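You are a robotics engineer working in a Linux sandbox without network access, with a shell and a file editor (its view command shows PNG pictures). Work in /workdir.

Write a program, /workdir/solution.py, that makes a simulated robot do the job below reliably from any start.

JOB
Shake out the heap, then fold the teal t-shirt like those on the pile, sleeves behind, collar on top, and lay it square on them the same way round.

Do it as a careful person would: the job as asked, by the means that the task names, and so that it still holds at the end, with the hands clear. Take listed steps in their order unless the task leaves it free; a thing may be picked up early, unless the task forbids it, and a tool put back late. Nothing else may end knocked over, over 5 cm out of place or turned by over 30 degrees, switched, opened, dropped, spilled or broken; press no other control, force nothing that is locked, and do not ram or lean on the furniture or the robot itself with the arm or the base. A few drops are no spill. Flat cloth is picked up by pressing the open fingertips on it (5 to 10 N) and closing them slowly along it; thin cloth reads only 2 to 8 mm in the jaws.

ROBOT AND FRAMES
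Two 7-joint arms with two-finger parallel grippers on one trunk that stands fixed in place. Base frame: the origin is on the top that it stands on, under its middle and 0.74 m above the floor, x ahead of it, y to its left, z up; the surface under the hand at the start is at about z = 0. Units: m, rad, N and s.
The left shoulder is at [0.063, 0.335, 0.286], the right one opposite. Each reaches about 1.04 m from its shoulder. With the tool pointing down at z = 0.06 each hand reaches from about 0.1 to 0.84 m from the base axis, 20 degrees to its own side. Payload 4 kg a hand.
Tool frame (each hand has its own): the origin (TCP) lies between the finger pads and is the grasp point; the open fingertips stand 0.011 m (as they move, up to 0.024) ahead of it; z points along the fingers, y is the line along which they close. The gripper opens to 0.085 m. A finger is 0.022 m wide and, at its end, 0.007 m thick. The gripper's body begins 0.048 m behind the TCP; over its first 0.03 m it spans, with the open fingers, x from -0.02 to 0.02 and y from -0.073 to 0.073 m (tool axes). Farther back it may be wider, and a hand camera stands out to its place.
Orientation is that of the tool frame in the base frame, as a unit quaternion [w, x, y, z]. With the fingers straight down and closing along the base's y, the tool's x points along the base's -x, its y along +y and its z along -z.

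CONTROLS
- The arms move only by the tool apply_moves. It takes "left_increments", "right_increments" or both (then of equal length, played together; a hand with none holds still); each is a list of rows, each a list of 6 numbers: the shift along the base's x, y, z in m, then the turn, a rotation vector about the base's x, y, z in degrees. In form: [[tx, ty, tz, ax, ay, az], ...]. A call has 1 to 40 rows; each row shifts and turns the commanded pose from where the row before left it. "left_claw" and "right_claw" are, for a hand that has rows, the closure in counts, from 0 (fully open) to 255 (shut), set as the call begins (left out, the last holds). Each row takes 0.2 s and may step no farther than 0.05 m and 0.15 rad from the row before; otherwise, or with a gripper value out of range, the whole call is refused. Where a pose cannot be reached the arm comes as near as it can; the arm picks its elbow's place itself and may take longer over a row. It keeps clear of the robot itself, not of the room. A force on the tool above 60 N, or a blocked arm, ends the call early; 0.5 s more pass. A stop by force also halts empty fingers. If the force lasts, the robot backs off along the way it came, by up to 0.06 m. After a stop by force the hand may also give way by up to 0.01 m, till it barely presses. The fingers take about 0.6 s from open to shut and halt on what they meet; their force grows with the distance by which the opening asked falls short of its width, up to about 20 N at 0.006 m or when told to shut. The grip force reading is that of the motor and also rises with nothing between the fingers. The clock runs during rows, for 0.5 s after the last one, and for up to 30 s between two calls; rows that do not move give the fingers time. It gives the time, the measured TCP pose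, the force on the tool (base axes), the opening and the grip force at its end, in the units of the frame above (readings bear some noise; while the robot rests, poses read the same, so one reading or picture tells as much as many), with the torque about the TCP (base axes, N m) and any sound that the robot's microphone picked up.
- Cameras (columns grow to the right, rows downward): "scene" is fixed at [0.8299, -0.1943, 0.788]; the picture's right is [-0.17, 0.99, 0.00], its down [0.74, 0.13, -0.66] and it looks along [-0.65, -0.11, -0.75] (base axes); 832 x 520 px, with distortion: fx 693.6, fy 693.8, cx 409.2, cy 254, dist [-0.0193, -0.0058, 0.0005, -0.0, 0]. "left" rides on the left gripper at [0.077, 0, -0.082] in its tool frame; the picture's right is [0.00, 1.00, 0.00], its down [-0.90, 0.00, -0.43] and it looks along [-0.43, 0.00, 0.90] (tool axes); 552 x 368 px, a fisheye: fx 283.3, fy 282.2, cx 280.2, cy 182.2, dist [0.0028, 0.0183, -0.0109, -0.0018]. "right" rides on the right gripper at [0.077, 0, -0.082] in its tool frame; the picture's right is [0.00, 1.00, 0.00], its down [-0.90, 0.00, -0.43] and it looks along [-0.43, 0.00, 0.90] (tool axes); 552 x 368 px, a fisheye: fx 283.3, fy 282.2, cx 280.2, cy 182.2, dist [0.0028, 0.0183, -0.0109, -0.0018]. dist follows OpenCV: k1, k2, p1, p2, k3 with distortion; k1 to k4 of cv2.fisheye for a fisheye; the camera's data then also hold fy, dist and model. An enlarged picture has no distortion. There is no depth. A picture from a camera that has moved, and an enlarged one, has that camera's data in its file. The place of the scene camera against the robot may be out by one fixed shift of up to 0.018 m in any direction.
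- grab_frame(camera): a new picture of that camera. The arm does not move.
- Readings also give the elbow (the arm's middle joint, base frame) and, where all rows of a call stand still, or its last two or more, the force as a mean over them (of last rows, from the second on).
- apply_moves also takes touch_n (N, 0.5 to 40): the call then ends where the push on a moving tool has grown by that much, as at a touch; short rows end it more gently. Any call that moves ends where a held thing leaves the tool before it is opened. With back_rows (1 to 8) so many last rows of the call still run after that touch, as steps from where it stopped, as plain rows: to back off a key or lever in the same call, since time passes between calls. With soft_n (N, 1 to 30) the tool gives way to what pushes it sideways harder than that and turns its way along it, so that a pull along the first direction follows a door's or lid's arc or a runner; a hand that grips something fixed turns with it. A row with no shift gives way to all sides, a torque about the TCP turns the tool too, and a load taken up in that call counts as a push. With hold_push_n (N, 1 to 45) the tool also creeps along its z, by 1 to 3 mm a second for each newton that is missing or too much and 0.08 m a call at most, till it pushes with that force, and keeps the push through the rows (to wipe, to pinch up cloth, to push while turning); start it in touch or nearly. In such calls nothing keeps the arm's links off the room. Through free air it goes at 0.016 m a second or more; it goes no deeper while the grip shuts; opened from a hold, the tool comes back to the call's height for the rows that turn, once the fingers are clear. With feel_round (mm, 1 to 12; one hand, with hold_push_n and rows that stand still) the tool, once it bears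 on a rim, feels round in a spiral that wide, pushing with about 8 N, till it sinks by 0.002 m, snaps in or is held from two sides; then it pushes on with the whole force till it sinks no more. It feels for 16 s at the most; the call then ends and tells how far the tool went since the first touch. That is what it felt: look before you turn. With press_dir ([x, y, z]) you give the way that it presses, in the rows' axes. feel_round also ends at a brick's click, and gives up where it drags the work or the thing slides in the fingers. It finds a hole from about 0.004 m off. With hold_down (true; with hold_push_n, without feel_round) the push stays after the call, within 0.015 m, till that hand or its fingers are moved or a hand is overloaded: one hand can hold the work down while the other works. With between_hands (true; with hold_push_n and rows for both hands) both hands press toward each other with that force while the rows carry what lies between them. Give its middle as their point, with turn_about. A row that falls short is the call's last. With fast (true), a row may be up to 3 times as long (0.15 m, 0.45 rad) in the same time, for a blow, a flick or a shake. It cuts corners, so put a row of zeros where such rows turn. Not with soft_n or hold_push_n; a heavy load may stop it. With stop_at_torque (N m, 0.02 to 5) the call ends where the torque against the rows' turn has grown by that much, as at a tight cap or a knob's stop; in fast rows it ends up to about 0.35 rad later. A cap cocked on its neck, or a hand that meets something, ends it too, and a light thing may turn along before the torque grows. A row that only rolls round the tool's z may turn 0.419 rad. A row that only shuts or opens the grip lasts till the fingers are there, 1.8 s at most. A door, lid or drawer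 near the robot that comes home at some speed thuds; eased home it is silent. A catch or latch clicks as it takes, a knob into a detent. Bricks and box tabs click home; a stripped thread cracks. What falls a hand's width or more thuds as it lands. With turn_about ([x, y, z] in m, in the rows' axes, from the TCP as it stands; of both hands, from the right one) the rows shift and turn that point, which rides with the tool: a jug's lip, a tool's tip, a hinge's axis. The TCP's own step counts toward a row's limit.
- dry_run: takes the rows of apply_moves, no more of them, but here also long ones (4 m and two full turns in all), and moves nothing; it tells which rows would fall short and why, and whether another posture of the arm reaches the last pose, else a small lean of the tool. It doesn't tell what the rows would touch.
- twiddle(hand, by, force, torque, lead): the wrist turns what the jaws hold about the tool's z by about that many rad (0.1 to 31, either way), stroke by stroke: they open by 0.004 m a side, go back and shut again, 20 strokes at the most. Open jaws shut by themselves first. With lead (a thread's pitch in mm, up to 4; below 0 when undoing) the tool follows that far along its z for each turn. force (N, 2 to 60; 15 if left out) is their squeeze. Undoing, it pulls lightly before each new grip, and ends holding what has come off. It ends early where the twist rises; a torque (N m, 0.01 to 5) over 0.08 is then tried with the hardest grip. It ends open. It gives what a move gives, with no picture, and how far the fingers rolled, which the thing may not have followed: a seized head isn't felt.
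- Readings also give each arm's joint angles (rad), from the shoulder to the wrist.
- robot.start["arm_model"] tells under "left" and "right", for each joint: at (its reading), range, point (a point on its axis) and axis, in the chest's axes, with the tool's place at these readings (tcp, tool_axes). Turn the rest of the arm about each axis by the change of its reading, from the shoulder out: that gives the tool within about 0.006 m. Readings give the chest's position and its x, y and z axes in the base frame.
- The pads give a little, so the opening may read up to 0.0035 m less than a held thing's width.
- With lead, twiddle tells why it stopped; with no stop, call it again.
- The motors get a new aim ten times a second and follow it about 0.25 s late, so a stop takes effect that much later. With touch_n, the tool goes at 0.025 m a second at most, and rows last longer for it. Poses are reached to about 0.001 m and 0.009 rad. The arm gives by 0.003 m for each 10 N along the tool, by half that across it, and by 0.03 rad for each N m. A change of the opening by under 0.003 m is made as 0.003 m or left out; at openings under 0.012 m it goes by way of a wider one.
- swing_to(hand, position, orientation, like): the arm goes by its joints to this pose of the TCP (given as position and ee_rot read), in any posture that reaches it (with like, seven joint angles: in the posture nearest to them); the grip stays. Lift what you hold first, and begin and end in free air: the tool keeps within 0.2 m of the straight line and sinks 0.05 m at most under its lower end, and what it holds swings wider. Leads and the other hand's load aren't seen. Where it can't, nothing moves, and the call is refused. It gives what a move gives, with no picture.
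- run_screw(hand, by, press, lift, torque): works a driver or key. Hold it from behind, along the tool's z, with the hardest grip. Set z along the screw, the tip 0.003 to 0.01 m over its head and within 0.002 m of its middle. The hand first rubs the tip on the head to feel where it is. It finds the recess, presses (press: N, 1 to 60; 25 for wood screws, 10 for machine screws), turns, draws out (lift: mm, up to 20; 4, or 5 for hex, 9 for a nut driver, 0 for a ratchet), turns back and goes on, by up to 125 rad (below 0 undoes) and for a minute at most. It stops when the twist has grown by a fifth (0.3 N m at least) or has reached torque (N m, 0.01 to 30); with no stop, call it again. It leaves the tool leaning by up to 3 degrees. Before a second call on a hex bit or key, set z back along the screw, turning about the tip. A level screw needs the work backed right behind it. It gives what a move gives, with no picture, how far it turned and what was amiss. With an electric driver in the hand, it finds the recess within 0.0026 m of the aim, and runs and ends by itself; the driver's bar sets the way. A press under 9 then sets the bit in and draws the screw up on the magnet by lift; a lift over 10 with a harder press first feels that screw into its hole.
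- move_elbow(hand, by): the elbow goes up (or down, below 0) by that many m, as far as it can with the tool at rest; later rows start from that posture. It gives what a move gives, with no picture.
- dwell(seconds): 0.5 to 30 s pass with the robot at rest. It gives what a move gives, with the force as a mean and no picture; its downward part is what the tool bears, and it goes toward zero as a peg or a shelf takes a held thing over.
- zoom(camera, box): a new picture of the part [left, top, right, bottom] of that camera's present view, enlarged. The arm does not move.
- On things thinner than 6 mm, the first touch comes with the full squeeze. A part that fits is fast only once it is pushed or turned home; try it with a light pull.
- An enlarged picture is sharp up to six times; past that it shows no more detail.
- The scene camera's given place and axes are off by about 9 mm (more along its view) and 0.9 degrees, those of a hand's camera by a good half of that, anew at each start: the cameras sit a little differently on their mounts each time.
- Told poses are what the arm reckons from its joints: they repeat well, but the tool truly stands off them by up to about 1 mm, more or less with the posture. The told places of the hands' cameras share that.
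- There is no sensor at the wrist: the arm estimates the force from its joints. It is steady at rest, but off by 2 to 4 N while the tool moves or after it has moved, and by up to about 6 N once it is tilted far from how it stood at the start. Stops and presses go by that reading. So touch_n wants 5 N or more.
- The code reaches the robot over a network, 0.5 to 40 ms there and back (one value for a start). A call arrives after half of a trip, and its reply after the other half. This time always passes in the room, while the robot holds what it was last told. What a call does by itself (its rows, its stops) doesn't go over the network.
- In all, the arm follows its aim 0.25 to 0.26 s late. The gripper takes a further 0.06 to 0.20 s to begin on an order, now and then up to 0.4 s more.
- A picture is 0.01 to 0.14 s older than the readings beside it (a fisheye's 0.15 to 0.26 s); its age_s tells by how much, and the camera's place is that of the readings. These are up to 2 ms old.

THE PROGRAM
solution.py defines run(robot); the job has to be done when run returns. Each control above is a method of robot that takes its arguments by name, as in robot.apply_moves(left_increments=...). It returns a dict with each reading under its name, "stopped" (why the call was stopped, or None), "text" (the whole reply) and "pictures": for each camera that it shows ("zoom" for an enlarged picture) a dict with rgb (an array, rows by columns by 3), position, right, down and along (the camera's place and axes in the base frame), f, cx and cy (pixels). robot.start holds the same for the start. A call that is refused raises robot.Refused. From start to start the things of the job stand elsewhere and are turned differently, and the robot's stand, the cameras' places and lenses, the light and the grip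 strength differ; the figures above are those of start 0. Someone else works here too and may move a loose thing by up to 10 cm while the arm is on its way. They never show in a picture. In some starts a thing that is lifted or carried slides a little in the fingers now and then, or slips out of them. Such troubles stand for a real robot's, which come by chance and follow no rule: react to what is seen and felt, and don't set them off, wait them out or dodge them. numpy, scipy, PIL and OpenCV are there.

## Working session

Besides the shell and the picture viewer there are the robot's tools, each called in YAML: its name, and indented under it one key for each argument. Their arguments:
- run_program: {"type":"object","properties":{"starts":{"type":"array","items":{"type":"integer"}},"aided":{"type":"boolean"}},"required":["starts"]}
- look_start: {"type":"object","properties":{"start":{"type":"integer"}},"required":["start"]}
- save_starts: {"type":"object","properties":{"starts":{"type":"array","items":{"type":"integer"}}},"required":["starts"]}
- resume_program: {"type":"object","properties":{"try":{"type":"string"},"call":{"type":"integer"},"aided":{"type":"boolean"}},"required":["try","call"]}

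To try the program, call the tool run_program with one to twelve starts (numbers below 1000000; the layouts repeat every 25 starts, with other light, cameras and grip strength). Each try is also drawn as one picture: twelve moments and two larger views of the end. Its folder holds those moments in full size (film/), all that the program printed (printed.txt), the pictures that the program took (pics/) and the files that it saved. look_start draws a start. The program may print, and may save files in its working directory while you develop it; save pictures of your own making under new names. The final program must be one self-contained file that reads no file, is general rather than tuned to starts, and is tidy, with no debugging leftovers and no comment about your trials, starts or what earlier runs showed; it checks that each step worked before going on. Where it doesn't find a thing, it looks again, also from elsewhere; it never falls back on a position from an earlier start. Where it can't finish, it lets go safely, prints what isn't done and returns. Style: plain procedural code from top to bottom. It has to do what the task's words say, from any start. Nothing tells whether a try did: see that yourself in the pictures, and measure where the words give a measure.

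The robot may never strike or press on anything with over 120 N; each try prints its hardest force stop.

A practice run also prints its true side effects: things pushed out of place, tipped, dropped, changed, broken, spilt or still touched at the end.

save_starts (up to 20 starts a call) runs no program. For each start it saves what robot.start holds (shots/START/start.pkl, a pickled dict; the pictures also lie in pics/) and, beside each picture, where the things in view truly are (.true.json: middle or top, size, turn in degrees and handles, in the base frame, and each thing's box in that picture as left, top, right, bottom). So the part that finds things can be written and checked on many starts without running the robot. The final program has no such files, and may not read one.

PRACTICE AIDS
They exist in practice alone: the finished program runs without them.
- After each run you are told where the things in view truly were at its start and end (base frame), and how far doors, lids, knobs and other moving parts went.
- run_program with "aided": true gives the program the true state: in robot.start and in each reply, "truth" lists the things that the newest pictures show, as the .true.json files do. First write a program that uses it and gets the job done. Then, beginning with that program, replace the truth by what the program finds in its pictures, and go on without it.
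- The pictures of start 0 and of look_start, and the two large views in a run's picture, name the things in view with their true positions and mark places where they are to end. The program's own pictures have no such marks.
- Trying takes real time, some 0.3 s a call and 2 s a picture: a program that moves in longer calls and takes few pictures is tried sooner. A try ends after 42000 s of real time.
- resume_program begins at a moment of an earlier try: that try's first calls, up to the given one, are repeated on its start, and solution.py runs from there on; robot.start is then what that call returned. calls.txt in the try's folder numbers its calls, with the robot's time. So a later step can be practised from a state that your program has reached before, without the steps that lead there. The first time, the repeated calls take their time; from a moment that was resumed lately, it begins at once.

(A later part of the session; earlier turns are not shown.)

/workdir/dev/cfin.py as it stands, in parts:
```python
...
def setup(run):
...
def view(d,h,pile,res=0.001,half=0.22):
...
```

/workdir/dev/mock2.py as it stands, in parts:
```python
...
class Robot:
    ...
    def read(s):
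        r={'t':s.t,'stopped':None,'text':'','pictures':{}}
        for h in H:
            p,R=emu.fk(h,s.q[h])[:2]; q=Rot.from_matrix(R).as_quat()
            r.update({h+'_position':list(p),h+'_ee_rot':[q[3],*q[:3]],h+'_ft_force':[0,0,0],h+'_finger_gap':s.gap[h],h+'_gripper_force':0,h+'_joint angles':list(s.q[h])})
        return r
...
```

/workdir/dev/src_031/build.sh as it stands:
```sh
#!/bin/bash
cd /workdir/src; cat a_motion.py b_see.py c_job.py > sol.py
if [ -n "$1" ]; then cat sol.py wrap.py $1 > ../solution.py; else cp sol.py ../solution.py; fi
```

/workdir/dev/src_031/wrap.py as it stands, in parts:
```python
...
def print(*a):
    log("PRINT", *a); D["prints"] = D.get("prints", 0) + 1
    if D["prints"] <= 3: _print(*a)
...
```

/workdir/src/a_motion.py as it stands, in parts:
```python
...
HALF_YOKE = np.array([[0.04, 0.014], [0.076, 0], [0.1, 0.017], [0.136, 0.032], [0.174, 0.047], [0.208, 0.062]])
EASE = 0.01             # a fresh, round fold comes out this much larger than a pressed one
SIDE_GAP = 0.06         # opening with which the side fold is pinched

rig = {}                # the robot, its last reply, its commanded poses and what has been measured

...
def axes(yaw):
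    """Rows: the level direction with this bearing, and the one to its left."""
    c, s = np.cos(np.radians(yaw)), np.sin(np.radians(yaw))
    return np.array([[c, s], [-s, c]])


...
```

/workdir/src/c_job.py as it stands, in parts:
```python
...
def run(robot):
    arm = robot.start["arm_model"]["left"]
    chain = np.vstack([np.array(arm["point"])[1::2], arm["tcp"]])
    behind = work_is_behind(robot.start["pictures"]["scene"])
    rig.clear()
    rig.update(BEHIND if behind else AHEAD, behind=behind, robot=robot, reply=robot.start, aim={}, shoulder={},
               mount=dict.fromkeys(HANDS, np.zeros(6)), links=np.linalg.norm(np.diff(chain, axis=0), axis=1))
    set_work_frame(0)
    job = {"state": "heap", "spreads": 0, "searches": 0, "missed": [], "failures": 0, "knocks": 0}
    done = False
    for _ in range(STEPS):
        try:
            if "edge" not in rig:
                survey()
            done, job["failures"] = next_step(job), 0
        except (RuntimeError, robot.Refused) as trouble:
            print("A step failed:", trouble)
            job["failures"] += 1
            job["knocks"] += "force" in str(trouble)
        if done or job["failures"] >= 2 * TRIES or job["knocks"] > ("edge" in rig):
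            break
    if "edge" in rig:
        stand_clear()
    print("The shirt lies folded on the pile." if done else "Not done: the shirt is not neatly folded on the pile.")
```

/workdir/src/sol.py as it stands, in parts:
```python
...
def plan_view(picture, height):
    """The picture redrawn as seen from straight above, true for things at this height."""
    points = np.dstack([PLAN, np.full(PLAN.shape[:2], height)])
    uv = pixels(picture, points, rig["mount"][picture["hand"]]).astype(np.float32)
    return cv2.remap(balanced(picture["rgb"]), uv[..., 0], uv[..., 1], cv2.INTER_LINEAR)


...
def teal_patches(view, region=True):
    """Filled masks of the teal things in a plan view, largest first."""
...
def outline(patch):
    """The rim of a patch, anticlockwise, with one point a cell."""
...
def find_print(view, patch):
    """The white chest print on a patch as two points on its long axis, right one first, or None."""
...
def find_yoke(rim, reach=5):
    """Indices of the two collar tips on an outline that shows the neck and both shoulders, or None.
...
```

View /workdir/pics/m.png

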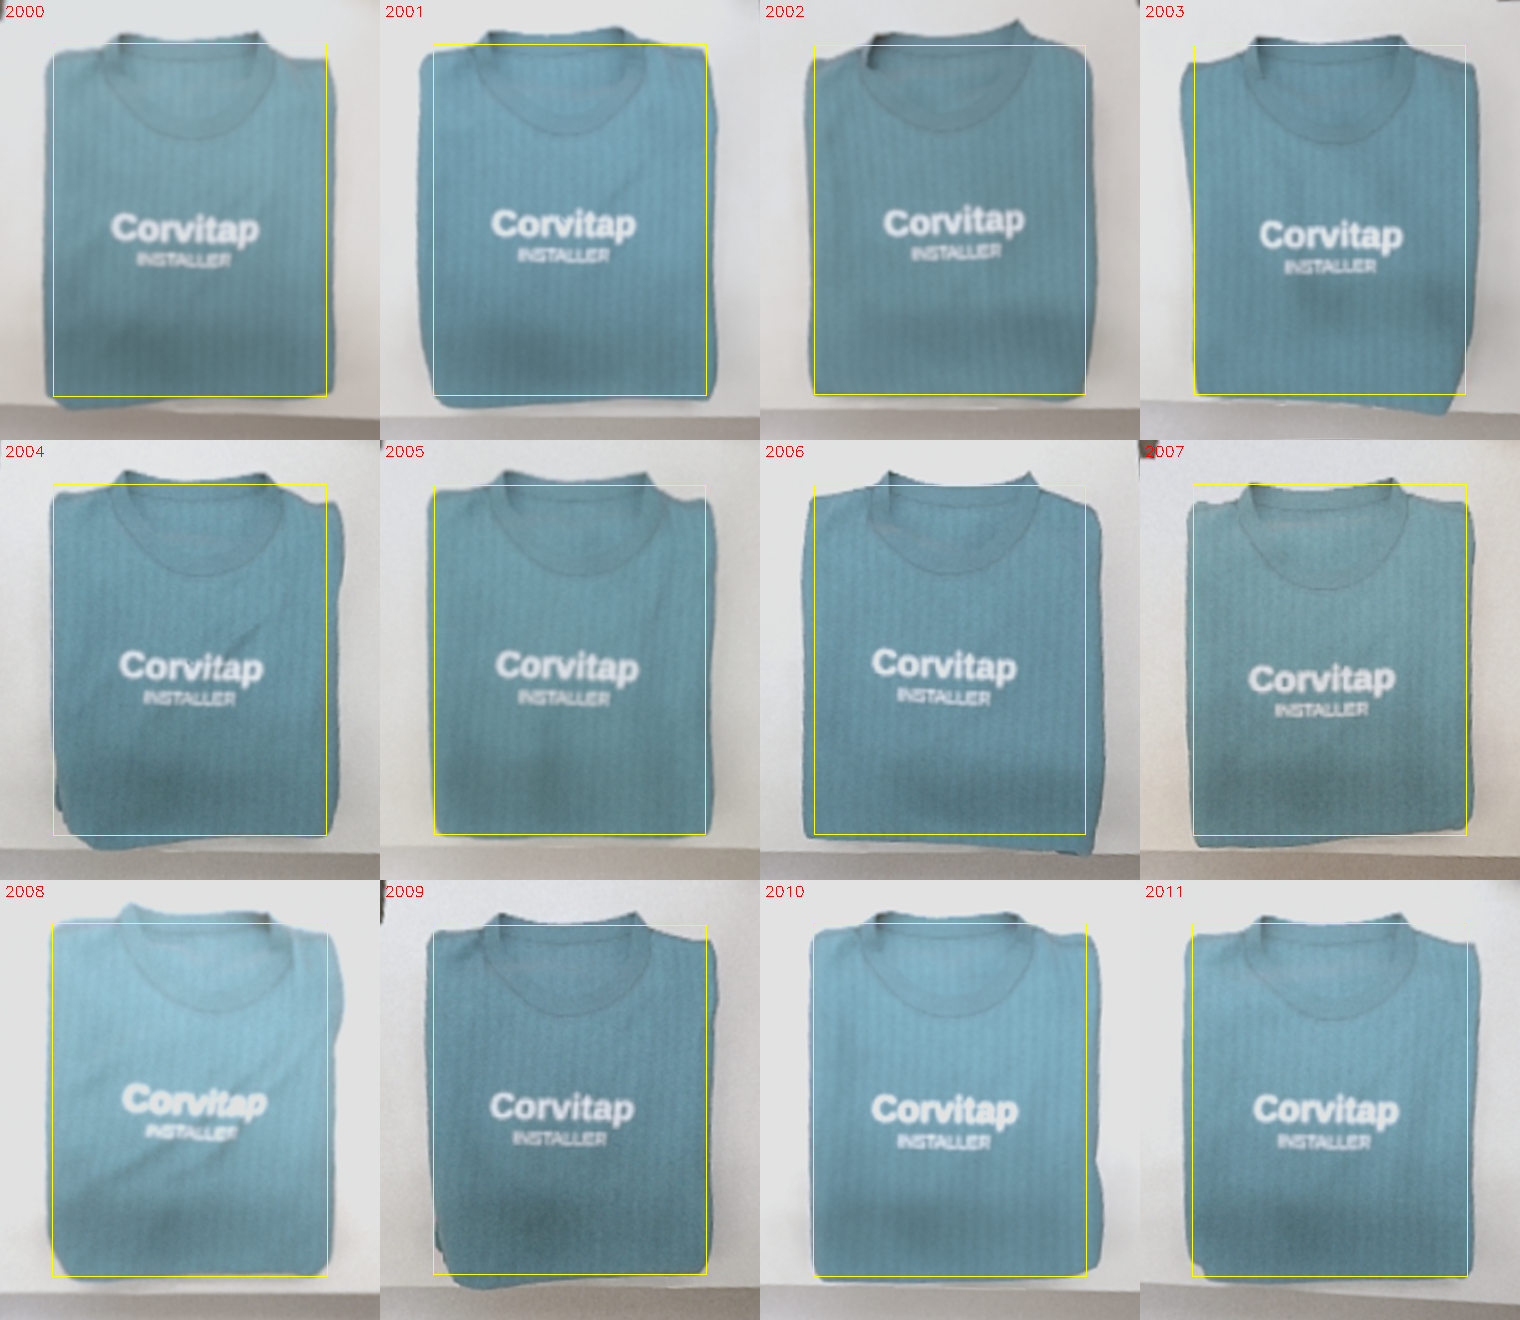

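```bash
cd /workdir/dev; cat > csize.py <<'EOF'
import sys,glob
from cfin import *
def meas(d,h,pile):
    v=S.plan_view(d,h); pa=[p for p in S.teal_patches(v) if S.find_print(v,p) is not None][0]
    rim=S.outline(pa); mark=S.find_print(v,pa)
    a,c=((rim-pile['middle'])@S.axes(pile['yaw']).T).T
    _,sides,ang=cv2.minAreaRect(rim.astype(np.float32))
    l,r=(np.median(c[(abs(a)<0.12)&(c*s>0)]) for s in (1,-1))
    f=np.median(a[(abs(c)<0.1)&(a>0)])
    return np.array([np.ptp(a),np.ptp(c),max(sides),min(sides),f-a.min(),l-r,c.max()-l,r-c.min(),a.max()-f,a.min(),f,r,l])*1000
print('run  | pile ptp, minrect, median | shirt-pile: ptpL ptpW rectL rectW medL medW | stick +y -y fold | edges collar fold -y +y')
R=[]
for run in sorted(sum([glob.glob('/workdir/runs/%s_*'%n) for n in sys.argv[1:]],[])):
    P,k,ps,W,o=setup(run); pile=S.rig['pile']
    p=meas(P[k-1],pile['top']-0.005,pile); s=meas(P[-1],pile['top']+0.017,pile)
    R.append(np.r_[p[:6],(s-p)[:6],s[6:9],(s-p)[9:]])
    print(run[-4:],p[:6].round().astype(int),(s-p)[:6].round().astype(int),s[6:9].round().astype(int),(s-p)[9:].round().astype(int))
print(np.mean(R,0).round(1)); print(np.std(R,0).round(1))
EOF
python csize.py 034 2>&1 | tail -20; ls ../runs/033_start1543; cat ../shots/$(ls ../shots | head -1)/pics/000_scene.true.json | head -c 1800
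```

```text
run  | pile ptp, minrect, median | shirt-pile: ptpL ptpW rectL rectW medL medW | stick +y -y fold | edges collar fold -y +y
2000 [358 283 358 283 356 277] [14  7 14  7  6  9] [ 3  1 10] [-6  0 -6  3]
2001 [356 280 356 280 355 274] [24 19 24 20 18 20] [4 2 6] [-14   4 -14   6]
2002 [353 278 353 278 352 273] [22 11 23  8 19  9] [2 5 4] [-20  -1  -2   7]
2003 [353 277 353 277 352 274] [24 20 25 18 12  9] [ 3 11 13] [-7  4 -1  8]
2004 [356 280 356 280 355 276] [19 12 20 12 10  9] [ 6  2 11] [-9  1  0  9]
2005 [354 280 355 278 353 275] [11  8 10 10 10  7] [6 2 2] [-10   0  -4   2]
2006 [354 280 354 280 353 274] [26 22 28 21 16 23] [ 3  3 11] [-9  6 -9 14]
2007 [356 282 356 281 355 276] [8 5 7 6 2 4] [4 2 8] [-1  1 -4  0]
2008 [358 284 358 284 358 278] [20 14 20 12 12  8] [10  2  8] [-18  -6  -4   4]
2009 [354 280 354 280 354 275] [18 10 18 10  8  7] [ 6  2 10] [-8  0 -4  3]
2010 [357 282 357 282 356 276] [11 10 11  9 11 10] [4 1 1] [-8  3 -1  9]
2011 [358 283 358 283 357 277] [ 9 13  8 14  8 11] [6 2 3] [-6  2 -7  4]
[355.7 280.8 355.6 280.5 354.6 275.3  17.2  12.6  17.3  12.3  11.   10.6
   4.7   2.8   7.2  -9.8   1.3  -4.8   5.8]
[2.  2.  2.  2.1 1.8 1.5 6.1 5.2 6.7 4.8 4.8 5.2 2.2 2.7 3.8 5.1 3.  3.8
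 3.6]
calls.txt
film
film.png
log.txt
p001_right_measure_pile.pkl
p002_right_measure_pile.pkl
p003_right_run.pkl
p004_right_run.pkl
p005_right_run.pkl
p006_right_run.pkl
p007_right_survey.pkl
p008_right_look_at_heap.pkl
p009_left_shake_out.pkl
p010_right_next_step.pkl
p011_right_next_step.pkl
p012_left_hang3.pkl
p013_left_laid3.pkl
p014_left_hang2.pkl
p015_left_laid2.pkl
p016_left_hang1.pkl
p017_left_laid1.pkl
p018_left_hang0.pkl
p019_left_laid0.pkl
p020_left_hang7.pkl
p021_left_laid7.pkl
p022_left_hang6.pkl
p023_left_laid6.pkl
p024_left_hang5.pkl
p025_left_laid5.pkl
p026_left_hang4.pkl
p027_left_laid4.pkl
p028_right_lies_square.pkl
pics
printed.txt
solution.py
trace.pkl
{"time_s": 0.0, "things": [{"name": "teal t-shirt", "centre": [0.36, -0.294, 0.041], "corners": [[0.445, -0.359, 0.058], [0.424, -0.193, 0.008], [0.231, -0.219, 0.009], [0.289, -0.397, 0.009]], "top_z": 0.131, "own_corners": [[0.347, -0.199, 0.009], [0.382, -0.302, 0.001], [0.253, -0.208, 0.008], [0.424, -0.218, 0.001]], "lies_open": 0.12, "neck": [0.325, -0.4, 0.004], "box": [308, 294, 468, 455]}, {"name": "folded teal t-shirt", "centre": [0.367, 0.128, 0.029], "size": [0.286, 0.372, 0.02], "yaw": 93.0, "tilt": 0, "foot_top_z": [0.02, 0.039], "box": [608, 308, 839, 523]}, {"name": "folded teal t-shirt", "centre": [0.352, 0.12, 0.009], "size": [0.286, 0.372, 0.02], "yaw": 90.0, "tilt": 0, "foot_top_z": [-0.004, 0.022], "box": [604, 320, 628, 523]}]}
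```

View /workdir/runs/034_start2001/film.png

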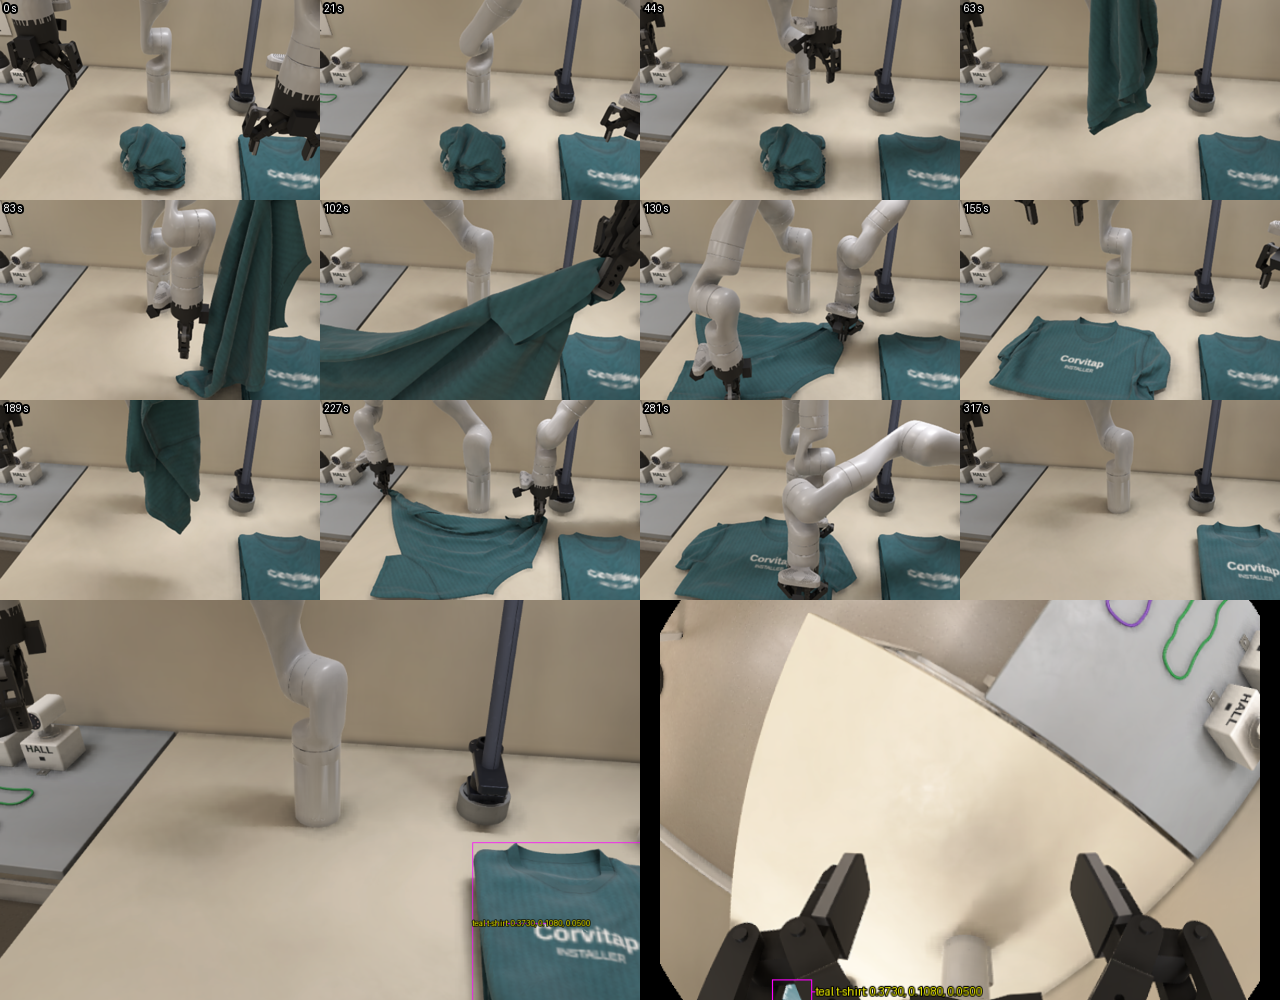

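```bash
cd /workdir/dev; cat > cscale.py <<'EOF'
import sys,glob
from cfin import *
T=[]
for run in sorted(glob.glob('/workdir/runs/034_*')):
    P,k,ps,W,o=setup(run); pile=S.rig['pile']; out=[]
    for d,h in ((P[k-1],pile['top']),(P[-1],pile['top']+0.022),(P[-2] if S.rig['behind'] else P[-3],pile['top']+0.008 if S.rig['behind'] else 0.008)):
        v=S.plan_view(d,h); pa=S.teal_patches(v)
        pa=[p for p in pa if S.find_print(v,p) is not None][0]
        m=S.find_print(v,pa); rim=S.outline(pa); y=S.find_yoke(rim,2)
        c=rim[np.array(y)%len(rim)] if y else np.full((2,2),np.nan)
        out+=[np.linalg.norm(m[1]-m[0]),np.linalg.norm(c[1]-c[0]),np.linalg.norm(c.mean(0)-m.mean(0))]
    mid=(np.r_[pile['middle'],0]-o)@W.T
    print(run[-4:],(np.array(out)*1000).round(),mid[:2].round(3))
    if run[-1] in '05' and len(T)<4: T+=[view(P[k-1],pile['top'],pile),view(P[-1],pile['top']+0.02,pile)]
Image.fromarray(np.hstack(T)).save('/workdir/pics/m.png')
EOF
python cscale.py 2>&1 | tail -20
```

```text
2000 [ 78. 144. 192.  81.  nan  nan  79.  nan  nan] [0.37  0.126]
2001 [ 77. 141. 191.  78.  nan  nan  78.  nan  nan] [0.364 0.111]
2002 [76. nan nan 75. nan nan 77. nan nan] [-0.509 -0.269]
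2003 [76. nan nan 79. nan nan 77. nan nan] [-0.527 -0.287]
2004 [77. nan nan 81. nan nan 79. nan nan] [0.367 0.117]
2005 [ 77. 143. 189.  78.  nan  nan  78.  nan  nan] [0.374 0.115]
2006 [ 76. 144. 190.  79.  nan  nan  76.  nan  nan] [-0.501 -0.267]
2007 [ 77. 142. 191.  80.  nan  nan  77.  nan  nan] [0.366 0.131]
2008 [ 78. 142. 193.  78.  nan  nan  78.  nan  nan] [0.369 0.117]
2009 [ 77. 141. 190.  80.  nan  nan  77.  nan  nan] [0.371 0.116]
2010 [ 77. 141. 191.  80.  nan  nan  79.  nan  nan] [0.373 0.116]
2011 [ 78. 143. 191.  80.  nan  nan  79.  nan  nan] [0.369 0.14 ]
```

View /workdir/pics/m.png

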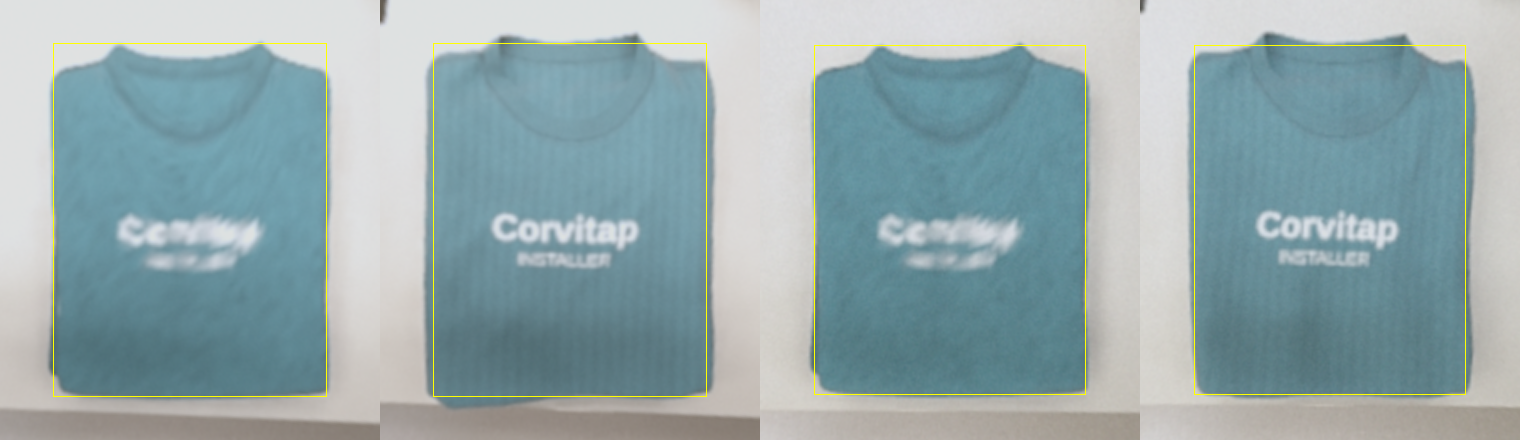

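```bash
cd /workdir/dev; cat > crim.py <<'EOF'
import sys,glob
from cfin import *
ims={False:np.full((900,760,3),255,np.uint8),True:np.full((900,760,3),255,np.uint8)}
rng=np.random.default_rng(1)
def px(r): return np.round(np.c_[r[:,1]*2000+380,r[:,0]*2000+450]).astype(np.int32)
for run in sorted(sum([glob.glob('/workdir/runs/%s_*'%n) for n in sys.argv[1:]],[])):
    P,k,ps,W,o=setup(run); pile=S.rig['pile']; im=ims[bool(S.rig['behind'])]
    for d,h,col in ((P[k-1],pile['top'],(0,0,0)),(P[-1],pile['top']+0.021,tuple(int(c) for c in rng.integers(40,230,3)))):
        v=S.plan_view(d,h); pa=[p for p in S.teal_patches(v) if S.find_print(v,p) is not None]
        if pa: cv2.polylines(im,[px((S.outline(pa[0])-pile['middle'])@S.axes(pile['yaw']).T)],True,col,1,cv2.LINE_AA)
for im in ims.values():
    b=np.array([[-1,-1],[-1,1],[1,1],[1,-1]])
    cv2.polylines(im,[px(b*[0.186,0.143]-[0.003,0])],True,(255,0,0),1)
Image.fromarray(np.hstack(list(ims.values()))).save('/workdir/pics/m.png')
EOF
python crim.py 034 2>&1 | tail; ls -d ../runs/02[4-9]*/ ../runs/03[01]*/ | wc -l; ls ../runs/028_start1000
```

```text
96
calls.txt
film
film.png
log.txt
p001_right_measure_pile.pkl
p002_right_run.pkl
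p003_right_run.pkl
p004_right_run.pkl
p005_right_run.pkl
p006_right_survey.pkl
p007_right_look_at_heap.pkl
p008_right_shake_out.pkl
p009_right_next_step.pkl
p010_right_next_step.pkl
p011_right_measure_pile.pkl
p012_right_lies_square.pkl
pics
printed.txt
solution.py
trace.pkl
```

View /workdir/pics/m.png

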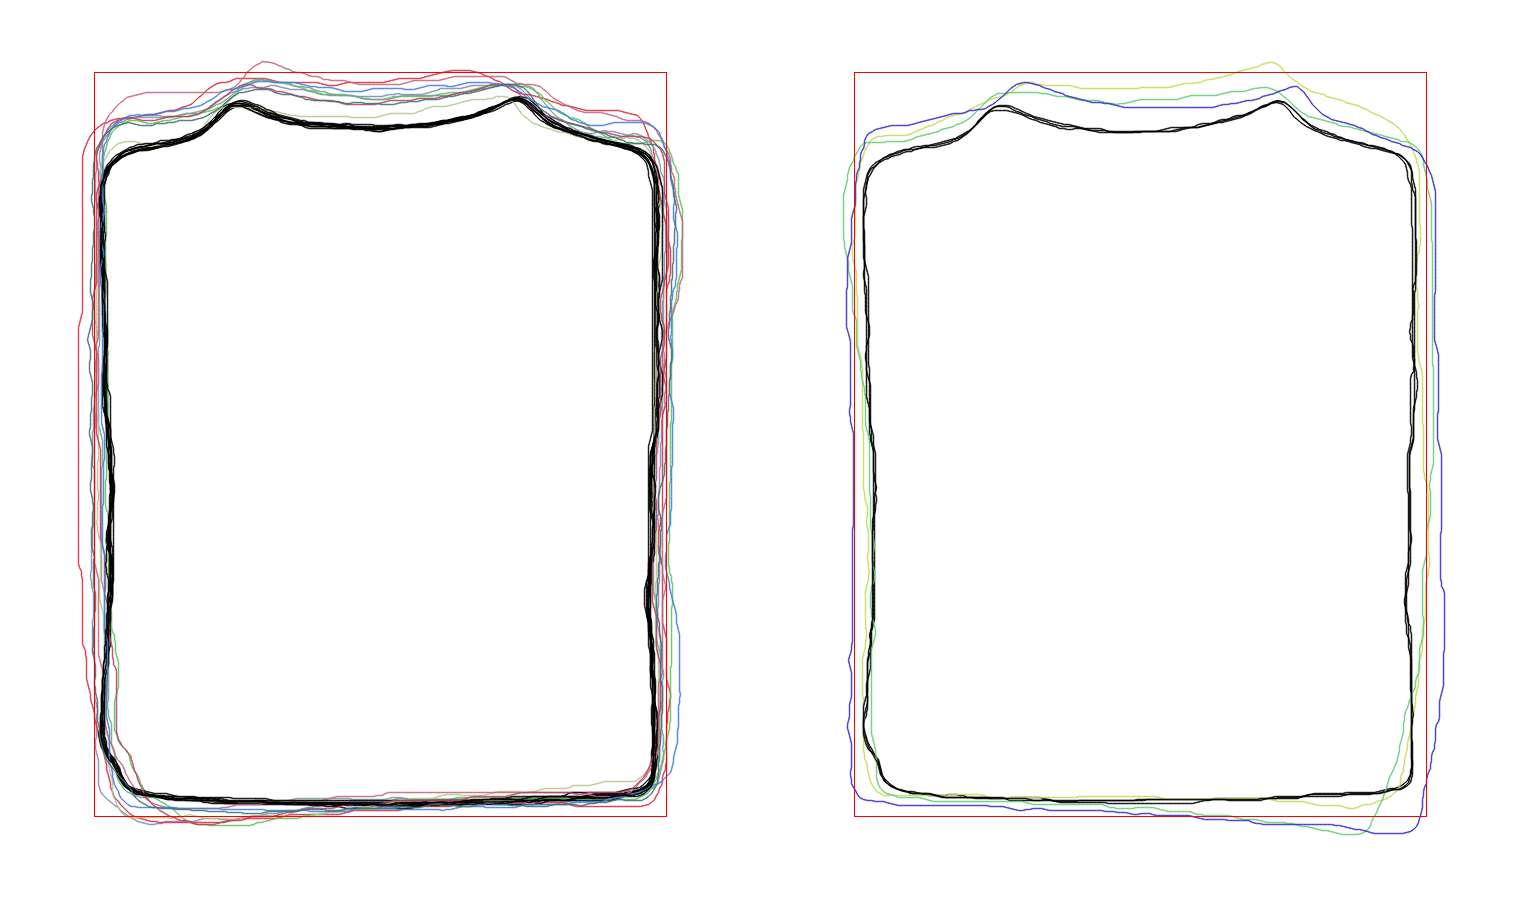

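```bash
cd /workdir/src; cp ../solution.py ../dev/sol_034.py; python - <<'EOF'
import re
a=open('a_motion.py').read()
a=a.replace("EASE = 0.01             # a fresh","EASE = 0.006            # a fresh")
a=a.replace('''rig = {}                # the robot''','''# What is left to do, by the state in which the shirt was last put down.
UNDONE = {"heap": "the shirt is not folded neatly, and does not lie square on the pile.",
          "spread": "the shirt is shaken out, but is neither folded nor laid on the pile.",
          "halved": "the shirt is only folded in half, and is not laid square on the pile."}

rig = {}                # the robot''')
open('a_motion.py','w').write(a)
c=open('c_job.py').read()
c=c.replace('''else "Not done: the shirt is not neatly folded on the pile.")''','''else "Not done: " + UNDONE[job["state"]])''')
open('c_job.py','w').write(c)
EOF
./build.sh; diff ../dev/sol_034.py ../solution.py; cd ../dev; python names.py; (python mock2.py 0 0.1 2 q; python mock2.py 2 0.155 0 q) 2>&1 | tail -8; cat ../src/x8.py
```

```text
83c83
< EASE = 0.01             # a fresh, round fold comes out this much larger than a pressed one
---
> EASE = 0.006            # a fresh, round fold comes out this much larger than a pressed one
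85a86,90
> # What is left to do, by the state in which the shirt was last put down.
> UNDONE = {"heap": "the shirt is not folded neatly, and does not lie square on the pile.",
>           "spread": "the shirt is shaken out, but is neither folded nor laid on the pile.",
>           "halved": "the shirt is only folded in half, and is not laid square on the pile."}
> 
1108c1113
<     print("The shirt lies folded on the pile." if done else "Not done: the shirt is not neatly folded on the pile.")
---
>     print("The shirt lies folded on the pile." if done else "Not done: " + UNDONE[job["state"]])
unused: []
0 0.1 2.0 t 126

2 0.155 0.0 t 151
 44 t= 88.8 shake_out    r17 gap 0.18 wall 0.12 lamp 0.25 mast 0.117 0.046 lim j3 -0.34 j6 0.07 [0.75 -0.75 0.54] 11 [0.7 -0.1 -3.4 1.  0.1 1.9 0. ] [0.51 -0.07 0.54] 26 [-0.5 -0.6 -2.1 0.4 -1.  1.9 0.8] <<<<
 45 t= 93.7 shake_out    r22 gap 0.34 wall 0.12 lamp 0.46 mast 0.055 0.067 lim j3 -0.34 j4 0.08 [0.23 -0.55 0.1 ] 8 [0.4 0.9 -1.5 2.4 0.9 1.  0.5] [0.04 -0.06 0.04] 12 [0.6 -0.6 -2.3 2.4 -0.8 0.6 1.8] <<<<
def experiment(robot):
    global move, find_shoulders, find_half_fold, find_overhang, lies_square, shake, fold_onto_pile, along_shoulders
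    D["limit"] = 560
    kinds = {1100: "heap0", 1101: "heap1", 1104: "heap2", 1105: "slipL", 1107: "slipR", 1108: "half", 1109: "final", 1110: "drop",
             1102: "rope", 1103: "heap0", 1106: "half", 1118: "final"}
    kind = kinds[D["start"]]; log("KIND", kind); S = {"hit": False, "n": {}}
    _move, _sh, _hf, _oh, _sq, _shake, _fp, _as = move, find_shoulders, find_half_fold, find_overhang, lies_square, shake, fold_onto_pile, along_shoulders
    def hit(k):
        if kind.startswith(k) and not S["hit"]:
            S["hit"] = True; log("INJECT", kind); return True
    def shake():
        _shake()
        if hit("heap"):
            n = int(kind[-1]); hand = rig["lead"]; x, y = rig["shake"]
            if rig["behind"]: x, y = 0.4, -0.16
            _move({hand: [at(x, y - 0.05 * n, [0.45, 0.25, 0.6][n], outward(hand, (x, y)) + [0, 60, -60][n], 20)]}, 0.4)
            set_jaws({hand: OPEN}); wait(0.5)
            raise RuntimeError("injected drop")
    def move(*a, **k):
        _move(*a, **k)
        who = inspect.stack(0)[1].function; n = S["n"][who] = S["n"].get(who, 0) + 1
        if who == "fold_in_half" and n == 1 and hit("slipL"): set_jaws({"left": 0.04}); raise RuntimeError("injected slip")
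        if who == "fold_onto_pile" and n == 1 and hit("slipR"): set_jaws({"right": 0.04}); raise RuntimeError("injected slip")
        if who == "fold_onto_pile" and n == 2 and hit("drop"): set_jaws(dict.fromkeys(HANDS, 0.04)); raise RuntimeError("injected slip")
    def along_shoulders(*a):
        if kind == "rope" and S["n"].get("shake_out", 0) <= 4:
            S["hit"] = True; log("INJECT rope", _as(*a) is not None); return None
        return _as(*a)
    def find_half_fold(*a): return None if hit("half") else _hf(*a)
    def find_overhang(*a): return None if hit("half") else _oh(*a)
    def lies_square(): return _sq() and not hit("final")
    def fold_onto_pile(half):
        if S["hit"]: log("RECOVERED"); raise Stop()
        _fp(half)
    _run(robot)
```

run_program:
  starts: [2012,2013,2014,2015,2016,2017,2018,2019,2027,2028,2031,2043]

```text
start 2012: the program ran to its end; ended at 196 s after 106 calls; force stops 0; side effects: none; picture: runs/035_start2012/film.png
truly, at the start (base frame, m): teal t-shirt middle [0.36, -0.294, 0.041], its own corners (two of the hem, then the upper outer ends) [[0.347, -0.199, 0.009], [0.382, -0.302, 0.001], [0.253, -0.208, 0.008], [0.424, -0.218, 0.001]], the middle of its top edge [0.325, -0.4, 0.004], 12% lying open; folded teal t-shirt middle [0.358, 0.091, 0.029], turned 96.0 degrees; folded teal t-shirt middle [0.344, 0.08, 0.009], turned 93.0 degrees
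truly, at the end (base frame, m): teal t-shirt middle [0.38, 0.091, 0.05], its own corners (two of the hem, then the upper outer ends) [[0.251, 0.098, 0.043], [0.231, 0.166, 0.048], [0.335, 0.042, 0.049], [0.336, 0.123, 0.04]], the middle of its top edge [0.193, 0.067, 0.042], 29% lying open
The shirt lies folded on the pile.

start 2013: the program ran to its end; ended at 201 s after 108 calls; force stops 0; side effects: none; picture: runs/035_start2013/film.png
truly, at the start (base frame, m): teal t-shirt middle [0.36, -0.294, 0.041], its own corners (two of the hem, then the upper outer ends) [[0.347, -0.199, 0.009], [0.382, -0.302, 0.001], [0.253, -0.208, 0.008], [0.424, -0.218, 0.001]], the middle of its top edge [0.325, -0.4, 0.004], 12% lying open; folded teal t-shirt middle [0.362, 0.129, 0.029], turned 87.0 degrees; folded teal t-shirt middle [0.346, 0.129, 0.009], turned 85.0 degrees
truly, at the end (base frame, m): teal t-shirt middle [0.373, 0.127, 0.051], its own corners (two of the hem, then the upper outer ends) [[0.226, 0.118, 0.041], [0.225, 0.196, 0.045], [0.329, 0.094, 0.05], [0.337, 0.16, 0.04]], the middle of its top edge [0.185, 0.13, 0.043], 28% lying open; folded teal t-shirt middle [0.362, 0.129, 0.029], turned 87.0 degrees
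The shirt lies folded on the pile.

start 2014: the program ran to its end; ended at 186 s after 108 calls; force stops 0; side effects: none; picture: runs/035_start2014/film.png
truly, at the start (base frame, m): teal t-shirt middle [0.36, -0.294, 0.041], its own corners (two of the hem, then the upper outer ends) [[0.347, -0.199, 0.009], [0.382, -0.302, 0.001], [0.253, -0.208, 0.008], [0.424, -0.218, 0.001]], the middle of its top edge [0.325, -0.4, 0.004], 12% lying open; folded teal t-shirt middle [0.37, 0.128, 0.029], turned 93.0 degrees; folded teal t-shirt middle [0.354, 0.121, 0.009], turned 90.0 degrees
truly, at the end (base frame, m): teal t-shirt middle [0.385, 0.124, 0.051], its own corners (two of the hem, then the upper outer ends) [[0.245, 0.105, 0.044], [0.242, 0.193, 0.048], [0.344, 0.075, 0.053], [0.333, 0.151, 0.04]], the middle of its top edge [0.198, 0.119, 0.041], 29% lying open; folded teal t-shirt middle [0.37, 0.128, 0.029], turned 93.0 degrees
The shirt lies folded on the pile.

start 2015: the program ran to its end; ended at 205 s after 108 calls; force stops 0; side effects: none; picture: runs/035_start2015/film.png
truly, at the start (base frame, m): teal t-shirt middle [0.36, -0.294, 0.041], its own corners (two of the hem, then the upper outer ends) [[0.347, -0.199, 0.009], [0.382, -0.302, 0.001], [0.253, -0.208, 0.008], [0.424, -0.218, 0.001]], the middle of its top edge [0.325, -0.4, 0.004], 12% lying open; folded teal t-shirt middle [0.361, 0.132, 0.029], turned 90.0 degrees; folded teal t-shirt middle [0.344, 0.129, 0.009], turned 87.0 degrees
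truly, at the end (base frame, m): teal t-shirt middle [0.378, 0.132, 0.051], its own corners (two of the hem, then the upper outer ends) [[0.23, 0.139, 0.041], [0.232, 0.199, 0.049], [0.339, 0.094, 0.057], [0.342, 0.166, 0.04]], the middle of its top edge [0.196, 0.131, 0.041], 27% lying open; folded teal t-shirt middle [0.361, 0.132, 0.029], turned 90.0 degrees
The shirt lies folded on the pile.

start 2016: the program ran to its end; ended at 191 s after 106 calls; force stops 0; side effects: none; picture: runs/035_start2016/film.png
truly, at the start (base frame, m): teal t-shirt middle [0.36, -0.294, 0.041], its own corners (two of the hem, then the upper outer ends) [[0.347, -0.199, 0.009], [0.382, -0.302, 0.001], [0.253, -0.208, 0.008], [0.424, -0.218, 0.001]], the middle of its top edge [0.325, -0.4, 0.004], 12% lying open; folded teal t-shirt middle [0.364, 0.067, 0.029], turned 90.0 degrees; folded teal t-shirt middle [0.347, 0.063, 0.009], turned 88.0 degrees
truly, at the end (base frame, m): teal t-shirt middle [0.382, 0.064, 0.051], its own corners (two of the hem, then the upper outer ends) [[0.252, 0.084, 0.044], [0.232, 0.135, 0.047], [0.344, 0.029, 0.058], [0.346, 0.107, 0.04]], the middle of its top edge [0.197, 0.064, 0.043], 28% lying open
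The shirt lies folded on the pile.

start 2017: the program ran to its end; ended at 207 s after 108 calls; force stops 0; side effects: none; picture: runs/035_start2017/film.png
truly, at the start (base frame, m): teal t-shirt middle [0.36, -0.294, 0.041], its own corners (two of the hem, then the upper outer ends) [[0.347, -0.199, 0.009], [0.382, -0.302, 0.001], [0.253, -0.208, 0.008], [0.424, -0.218, 0.001]], the middle of its top edge [0.325, -0.4, 0.004], 12% lying open; folded teal t-shirt middle [0.366, 0.124, 0.029], turned 89.0 degrees; folded teal t-shirt middle [0.349, 0.122, 0.009], turned 87.0 degrees
truly, at the end (base frame, m): teal t-shirt middle [0.374, 0.128, 0.051], its own corners (two of the hem, then the upper outer ends) [[0.222, 0.13, 0.041], [0.226, 0.214, 0.051], [0.335, 0.089, 0.048], [0.34, 0.158, 0.043]], the middle of its top edge [0.194, 0.129, 0.041], 28% lying open; folded teal t-shirt middle [0.366, 0.125, 0.029], turned 89.0 degrees
The shirt lies folded on the pile.

start 2018: the program ran to its end; ended at 215 s after 116 calls; force stops 0; side effects: none; picture: runs/035_start2018/film.png
truly, at the start (base frame, m): teal t-shirt middle [-0.188, 0.038, 0.041], its own corners (two of the hem, then the upper outer ends) [[-0.246, -0.038, 0.009], [-0.198, 0.06, 0.001], [-0.173, -0.099, 0.008], [-0.287, 0.03, 0.001]], the middle of its top edge [-0.088, 0.089, 0.004], 12% lying open
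truly, at the end (base frame, m): teal t-shirt middle [-0.514, -0.253, 0.051], its own corners (two of the hem, then the upper outer ends) [[-0.372, -0.315, 0.051], [-0.463, -0.36, 0.052], [-0.458, -0.251, 0.04], [-0.477, -0.314, 0.051]], the middle of its top edge [-0.377, -0.396, 0.041], 30% lying open; folded teal t-shirt middle [-0.503, -0.267, 0.029], turned -133.0 degrees; folded teal t-shirt middle [-0.487, -0.275, 0.009], turned -136.0 degrees
The shirt lies folded on the pile.

start 2019: the program ran to its end; ended at 204 s after 109 calls; force stops 0; side effects: none; picture: runs/035_start2019/film.png
truly, at the start (base frame, m): teal t-shirt middle [0.36, -0.294, 0.041], its own corners (two of the hem, then the upper outer ends) [[0.347, -0.199, 0.009], [0.382, -0.302, 0.001], [0.253, -0.208, 0.008], [0.424, -0.218, 0.001]], the middle of its top edge [0.325, -0.4, 0.004], 12% lying open; folded teal t-shirt middle [0.363, 0.137, 0.029], turned 91.0 degrees; folded teal t-shirt middle [0.345, 0.132, 0.009], turned 89.0 degrees
truly, at the end (base frame, m): teal t-shirt middle [0.367, 0.132, 0.051], its own corners (two of the hem, then the upper outer ends) [[0.233, 0.145, 0.046], [0.234, 0.208, 0.047], [0.334, 0.08, 0.049], [0.313, 0.159, 0.043]], the middle of its top edge [0.179, 0.135, 0.045], 29% lying open; folded teal t-shirt middle [0.363, 0.137, 0.029], turned 91.0 degrees; folded teal t-shirt middle [0.345, 0.132, 0.009], turned 89.0 degrees
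The shirt lies folded on the pile.

start 2027: the program ran to its end; ended at 211 s after 115 calls; force stops 0; side effects: none; picture: runs/035_start2027/film.png
truly, at the start (base frame, m): teal t-shirt middle [-0.188, 0.038, 0.041], its own corners (two of the hem, then the upper outer ends) [[-0.246, -0.038, 0.009], [-0.198, 0.06, 0.001], [-0.173, -0.099, 0.008], [-0.287, 0.03, 0.001]], the middle of its top edge [-0.088, 0.089, 0.004], 12% lying open
truly, at the end (base frame, m): teal t-shirt middle [-0.526, -0.257, 0.051], its own corners (two of the hem, then the upper outer ends) [[-0.37, -0.328, 0.041], [-0.462, -0.366, 0.046], [-0.465, -0.25, 0.04], [-0.504, -0.329, 0.048]], the middle of its top edge [-0.394, -0.39, 0.046], 30% lying open; folded teal t-shirt middle [-0.508, -0.271, 0.029], turned -135.0 degrees; folded teal t-shirt middle [-0.493, -0.281, 0.009], turned -137.0 degrees
The shirt lies folded on the pile.

start 2028: the program ran to its end; ended at 227 s after 115 calls; force stops 0; side effects: none; picture: runs/035_start2028/film.png
truly, at the start (base frame, m): teal t-shirt middle [-0.188, 0.038, 0.041], its own corners (two of the hem, then the upper outer ends) [[-0.246, -0.038, 0.009], [-0.198, 0.06, 0.001], [-0.173, -0.099, 0.008], [-0.287, 0.03, 0.001]], the middle of its top edge [-0.088, 0.089, 0.004], 12% lying open
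truly, at the end (base frame, m): teal t-shirt middle [-0.536, -0.289, 0.052], its own corners (two of the hem, then the upper outer ends) [[-0.369, -0.347, 0.041], [-0.459, -0.399, 0.041], [-0.486, -0.29, 0.04], [-0.526, -0.355, 0.053]], the middle of its top edge [-0.395, -0.403, 0.042], 29% lying open; folded teal t-shirt middle [-0.526, -0.289, 0.029], turned -132.0 degrees; folded teal t-shirt middle [-0.51, -0.295, 0.009], turned -135.0 degrees
The shirt lies folded on the pile.

start 2031: the program ran to its end; ended at 233 s after 117 calls; force stops 0; side effects: none; picture: runs/035_start2031/film.png
truly, at the start (base frame, m): teal t-shirt middle [-0.188, 0.038, 0.041], its own corners (two of the hem, then the upper outer ends) [[-0.246, -0.038, 0.009], [-0.198, 0.06, 0.001], [-0.173, -0.099, 0.008], [-0.287, 0.03, 0.001]], the middle of its top edge [-0.088, 0.089, 0.004], 12% lying open
truly, at the end (base frame, m): teal t-shirt middle [-0.513, -0.265, 0.05], its own corners (two of the hem, then the upper outer ends) [[-0.389, -0.332, 0.041], [-0.465, -0.399, 0.049], [-0.451, -0.273, 0.04], [-0.498, -0.334, 0.046]], the middle of its top edge [-0.371, -0.393, 0.041], 30% lying open; folded teal t-shirt middle [-0.499, -0.268, 0.029], turned -134.0 degrees; folded teal t-shirt middle [-0.484, -0.278, 0.009], turned -137.0 degrees
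The shirt lies folded on the pile.

start 2043: the program ran to its end; ended at 216 s after 117 calls; force stops 0; side effects: none; picture: runs/035_start2043/film.png
truly, at the start (base frame, m): teal t-shirt middle [-0.188, 0.038, 0.041], its own corners (two of the hem, then the upper outer ends) [[-0.246, -0.038, 0.009], [-0.198, 0.06, 0.001], [-0.173, -0.099, 0.008], [-0.287, 0.03, 0.001]], the middle of its top edge [-0.088, 0.089, 0.004], 12% lying open
truly, at the end (base frame, m): teal t-shirt middle [-0.515, -0.259, 0.051], its own corners (two of the hem, then the upper outer ends) [[-0.372, -0.328, 0.041], [-0.449, -0.384, 0.043], [-0.462, -0.265, 0.04], [-0.492, -0.321, 0.045]], the middle of its top edge [-0.374, -0.386, 0.042], 29% lying open; folded teal t-shirt middle [-0.503, -0.267, 0.029], turned -133.0 degrees; folded teal t-shirt middle [-0.487, -0.275, 0.009], turned -136.0 degrees
The shirt lies folded on the pile.
```

```bash
cd /workdir/dev; cp ../solution.py sol_035.py; sed -i "s/pile\['top'\]-0.005,pile)/pile['top'],pile)/; s/pile\['top'\]+0.017/pile['top']+0.021/" csize.py; python csize.py 035 2>&1 | tail -20; python crim.py 035; cp ../pics/m.png ../pics/m2.png; python cfin.py 035 2>&1 | tail -14
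```

```text
run  | pile ptp, minrect, median | shirt-pile: ptpL ptpW rectL rectW medL medW | stick +y -y fold | edges collar fold -y +y
2012 [353 279 353 279 352 274] [12 11  9 14  6 12] [3 1 7] [-1  6 -9  3]
2013 [353 278 353 278 351 273] [12  5 11  5  6  4] [5 2 7] [-7 -1 -5  0]
2014 [351 276 351 276 349 271] [ 7 17  7 17  7 15] [5 2 1] [ -5   2 -12   2]
2015 [350 276 350 276 348 270] [-1  2  0  0 -1 -4] [7 5 2] [ 2  1  3 -1]
2016 [350 276 350 276 350 270] [ 4  6  4  6 -4  6] [6 0 8] [ 4  0 -6  0]
2017 [351 276 351 276 349 271] [4 9 0 9 1 5] [6 4 4] [-5 -3  1  6]
2018 [351 277 351 277 351 272] [28  8 26  8 18  8] [ 2  4 10] [-12   6 -10  -1]
2019 [351 277 351 277 350 273] [ 9 11  9 11  8  9] [4 3 1] [-14  -6  -9   0]
2027 [351 277 351 277 350 272] [18 21 17 21  8 16] [ 2  8 10] [ 2 10 -6 10]
2028 [351 276 351 276 349 271] [ 9 18  9 18  5 11] [ 2 10  6] [-5  0 -3  8]
2031 [350 276 350 276 349 271] [19 17 21 12 14 13] [4 6 6] [-16  -3  -1  12]
2043 [352 278 352 278 351 272] [11 16 11 15  9 11] [3 8 3] [-8  1 -5  6]
[351.2 276.9 351.2 276.9 350.  271.7  10.9  11.8  10.3  11.4   6.5   8.8
   3.9   4.4   5.6  -5.4   1.1  -5.    3.7]
[1.  1.1 1.  1.1 1.1 1.1 7.5 5.7 7.6 5.8 5.8 5.2 1.6 3.  3.  6.2 4.2 4.5
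 4.4]
2012 pile 0.352 0.274 top 0.036 over collar/fold/-y/+y [ 3. 15. 12.  8.] print [  6. -10.] rot 1.6 crease 0.019
2013 pile 0.351 0.273 top 0.036 over collar/fold/-y/+y [11.  8.  8.  5.] print [  3. -10.] rot 0.7 crease 0.022
2014 pile 0.349 0.271 top 0.036 over collar/fold/-y/+y [ 7.  5. 17.  8.] print [ 2. -5.] rot -1.1 crease 0.022
2015 pile 0.348 0.270 top 0.033 over collar/fold/-y/+y [2. 5. 2. 8.] print [ 9. -8.] rot 1.0 crease 0.020
2016 pile 0.350 0.270 top 0.032 over collar/fold/-y/+y [-2.  8.  8.  8.] print [11. -5.] rot 1.3 crease 0.035
2017 pile 0.349 0.271 top 0.033 over collar/fold/-y/+y [ 7.  2.  3. 14.] print [10. -4.] rot 0.5 crease 0.019
2018 pile 0.351 0.271 top 0.035 over collar/fold/-y/+y [15. 18. 15.  3.] print [ -4. -11.] rot -0.9 crease 0.023
2019 pile 0.350 0.273 top 0.037 over collar/fold/-y/+y [16. -2. 14.  5.] print [-3. -8.] rot -0.6 crease 0.017
2027 pile 0.350 0.272 top 0.037 over collar/fold/-y/+y [-0. 22. 16. 13.] print [15.  2.] rot -0.3 crease 0.024
2028 pile 0.349 0.271 top 0.036 over collar/fold/-y/+y [ 8.  8. 15. 12.] print [5. 0.] rot -0.0 crease 0.019
2031 pile 0.349 0.271 top 0.034 over collar/fold/-y/+y [20.  4.  9. 17.] print [-10.   0.] rot 1.0 crease 0.019
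2043 pile 0.351 0.272 top 0.033 over collar/fold/-y/+y [10.  6. 15. 11.] print [ 4. -8.] rot 2.6 crease 0.020
```

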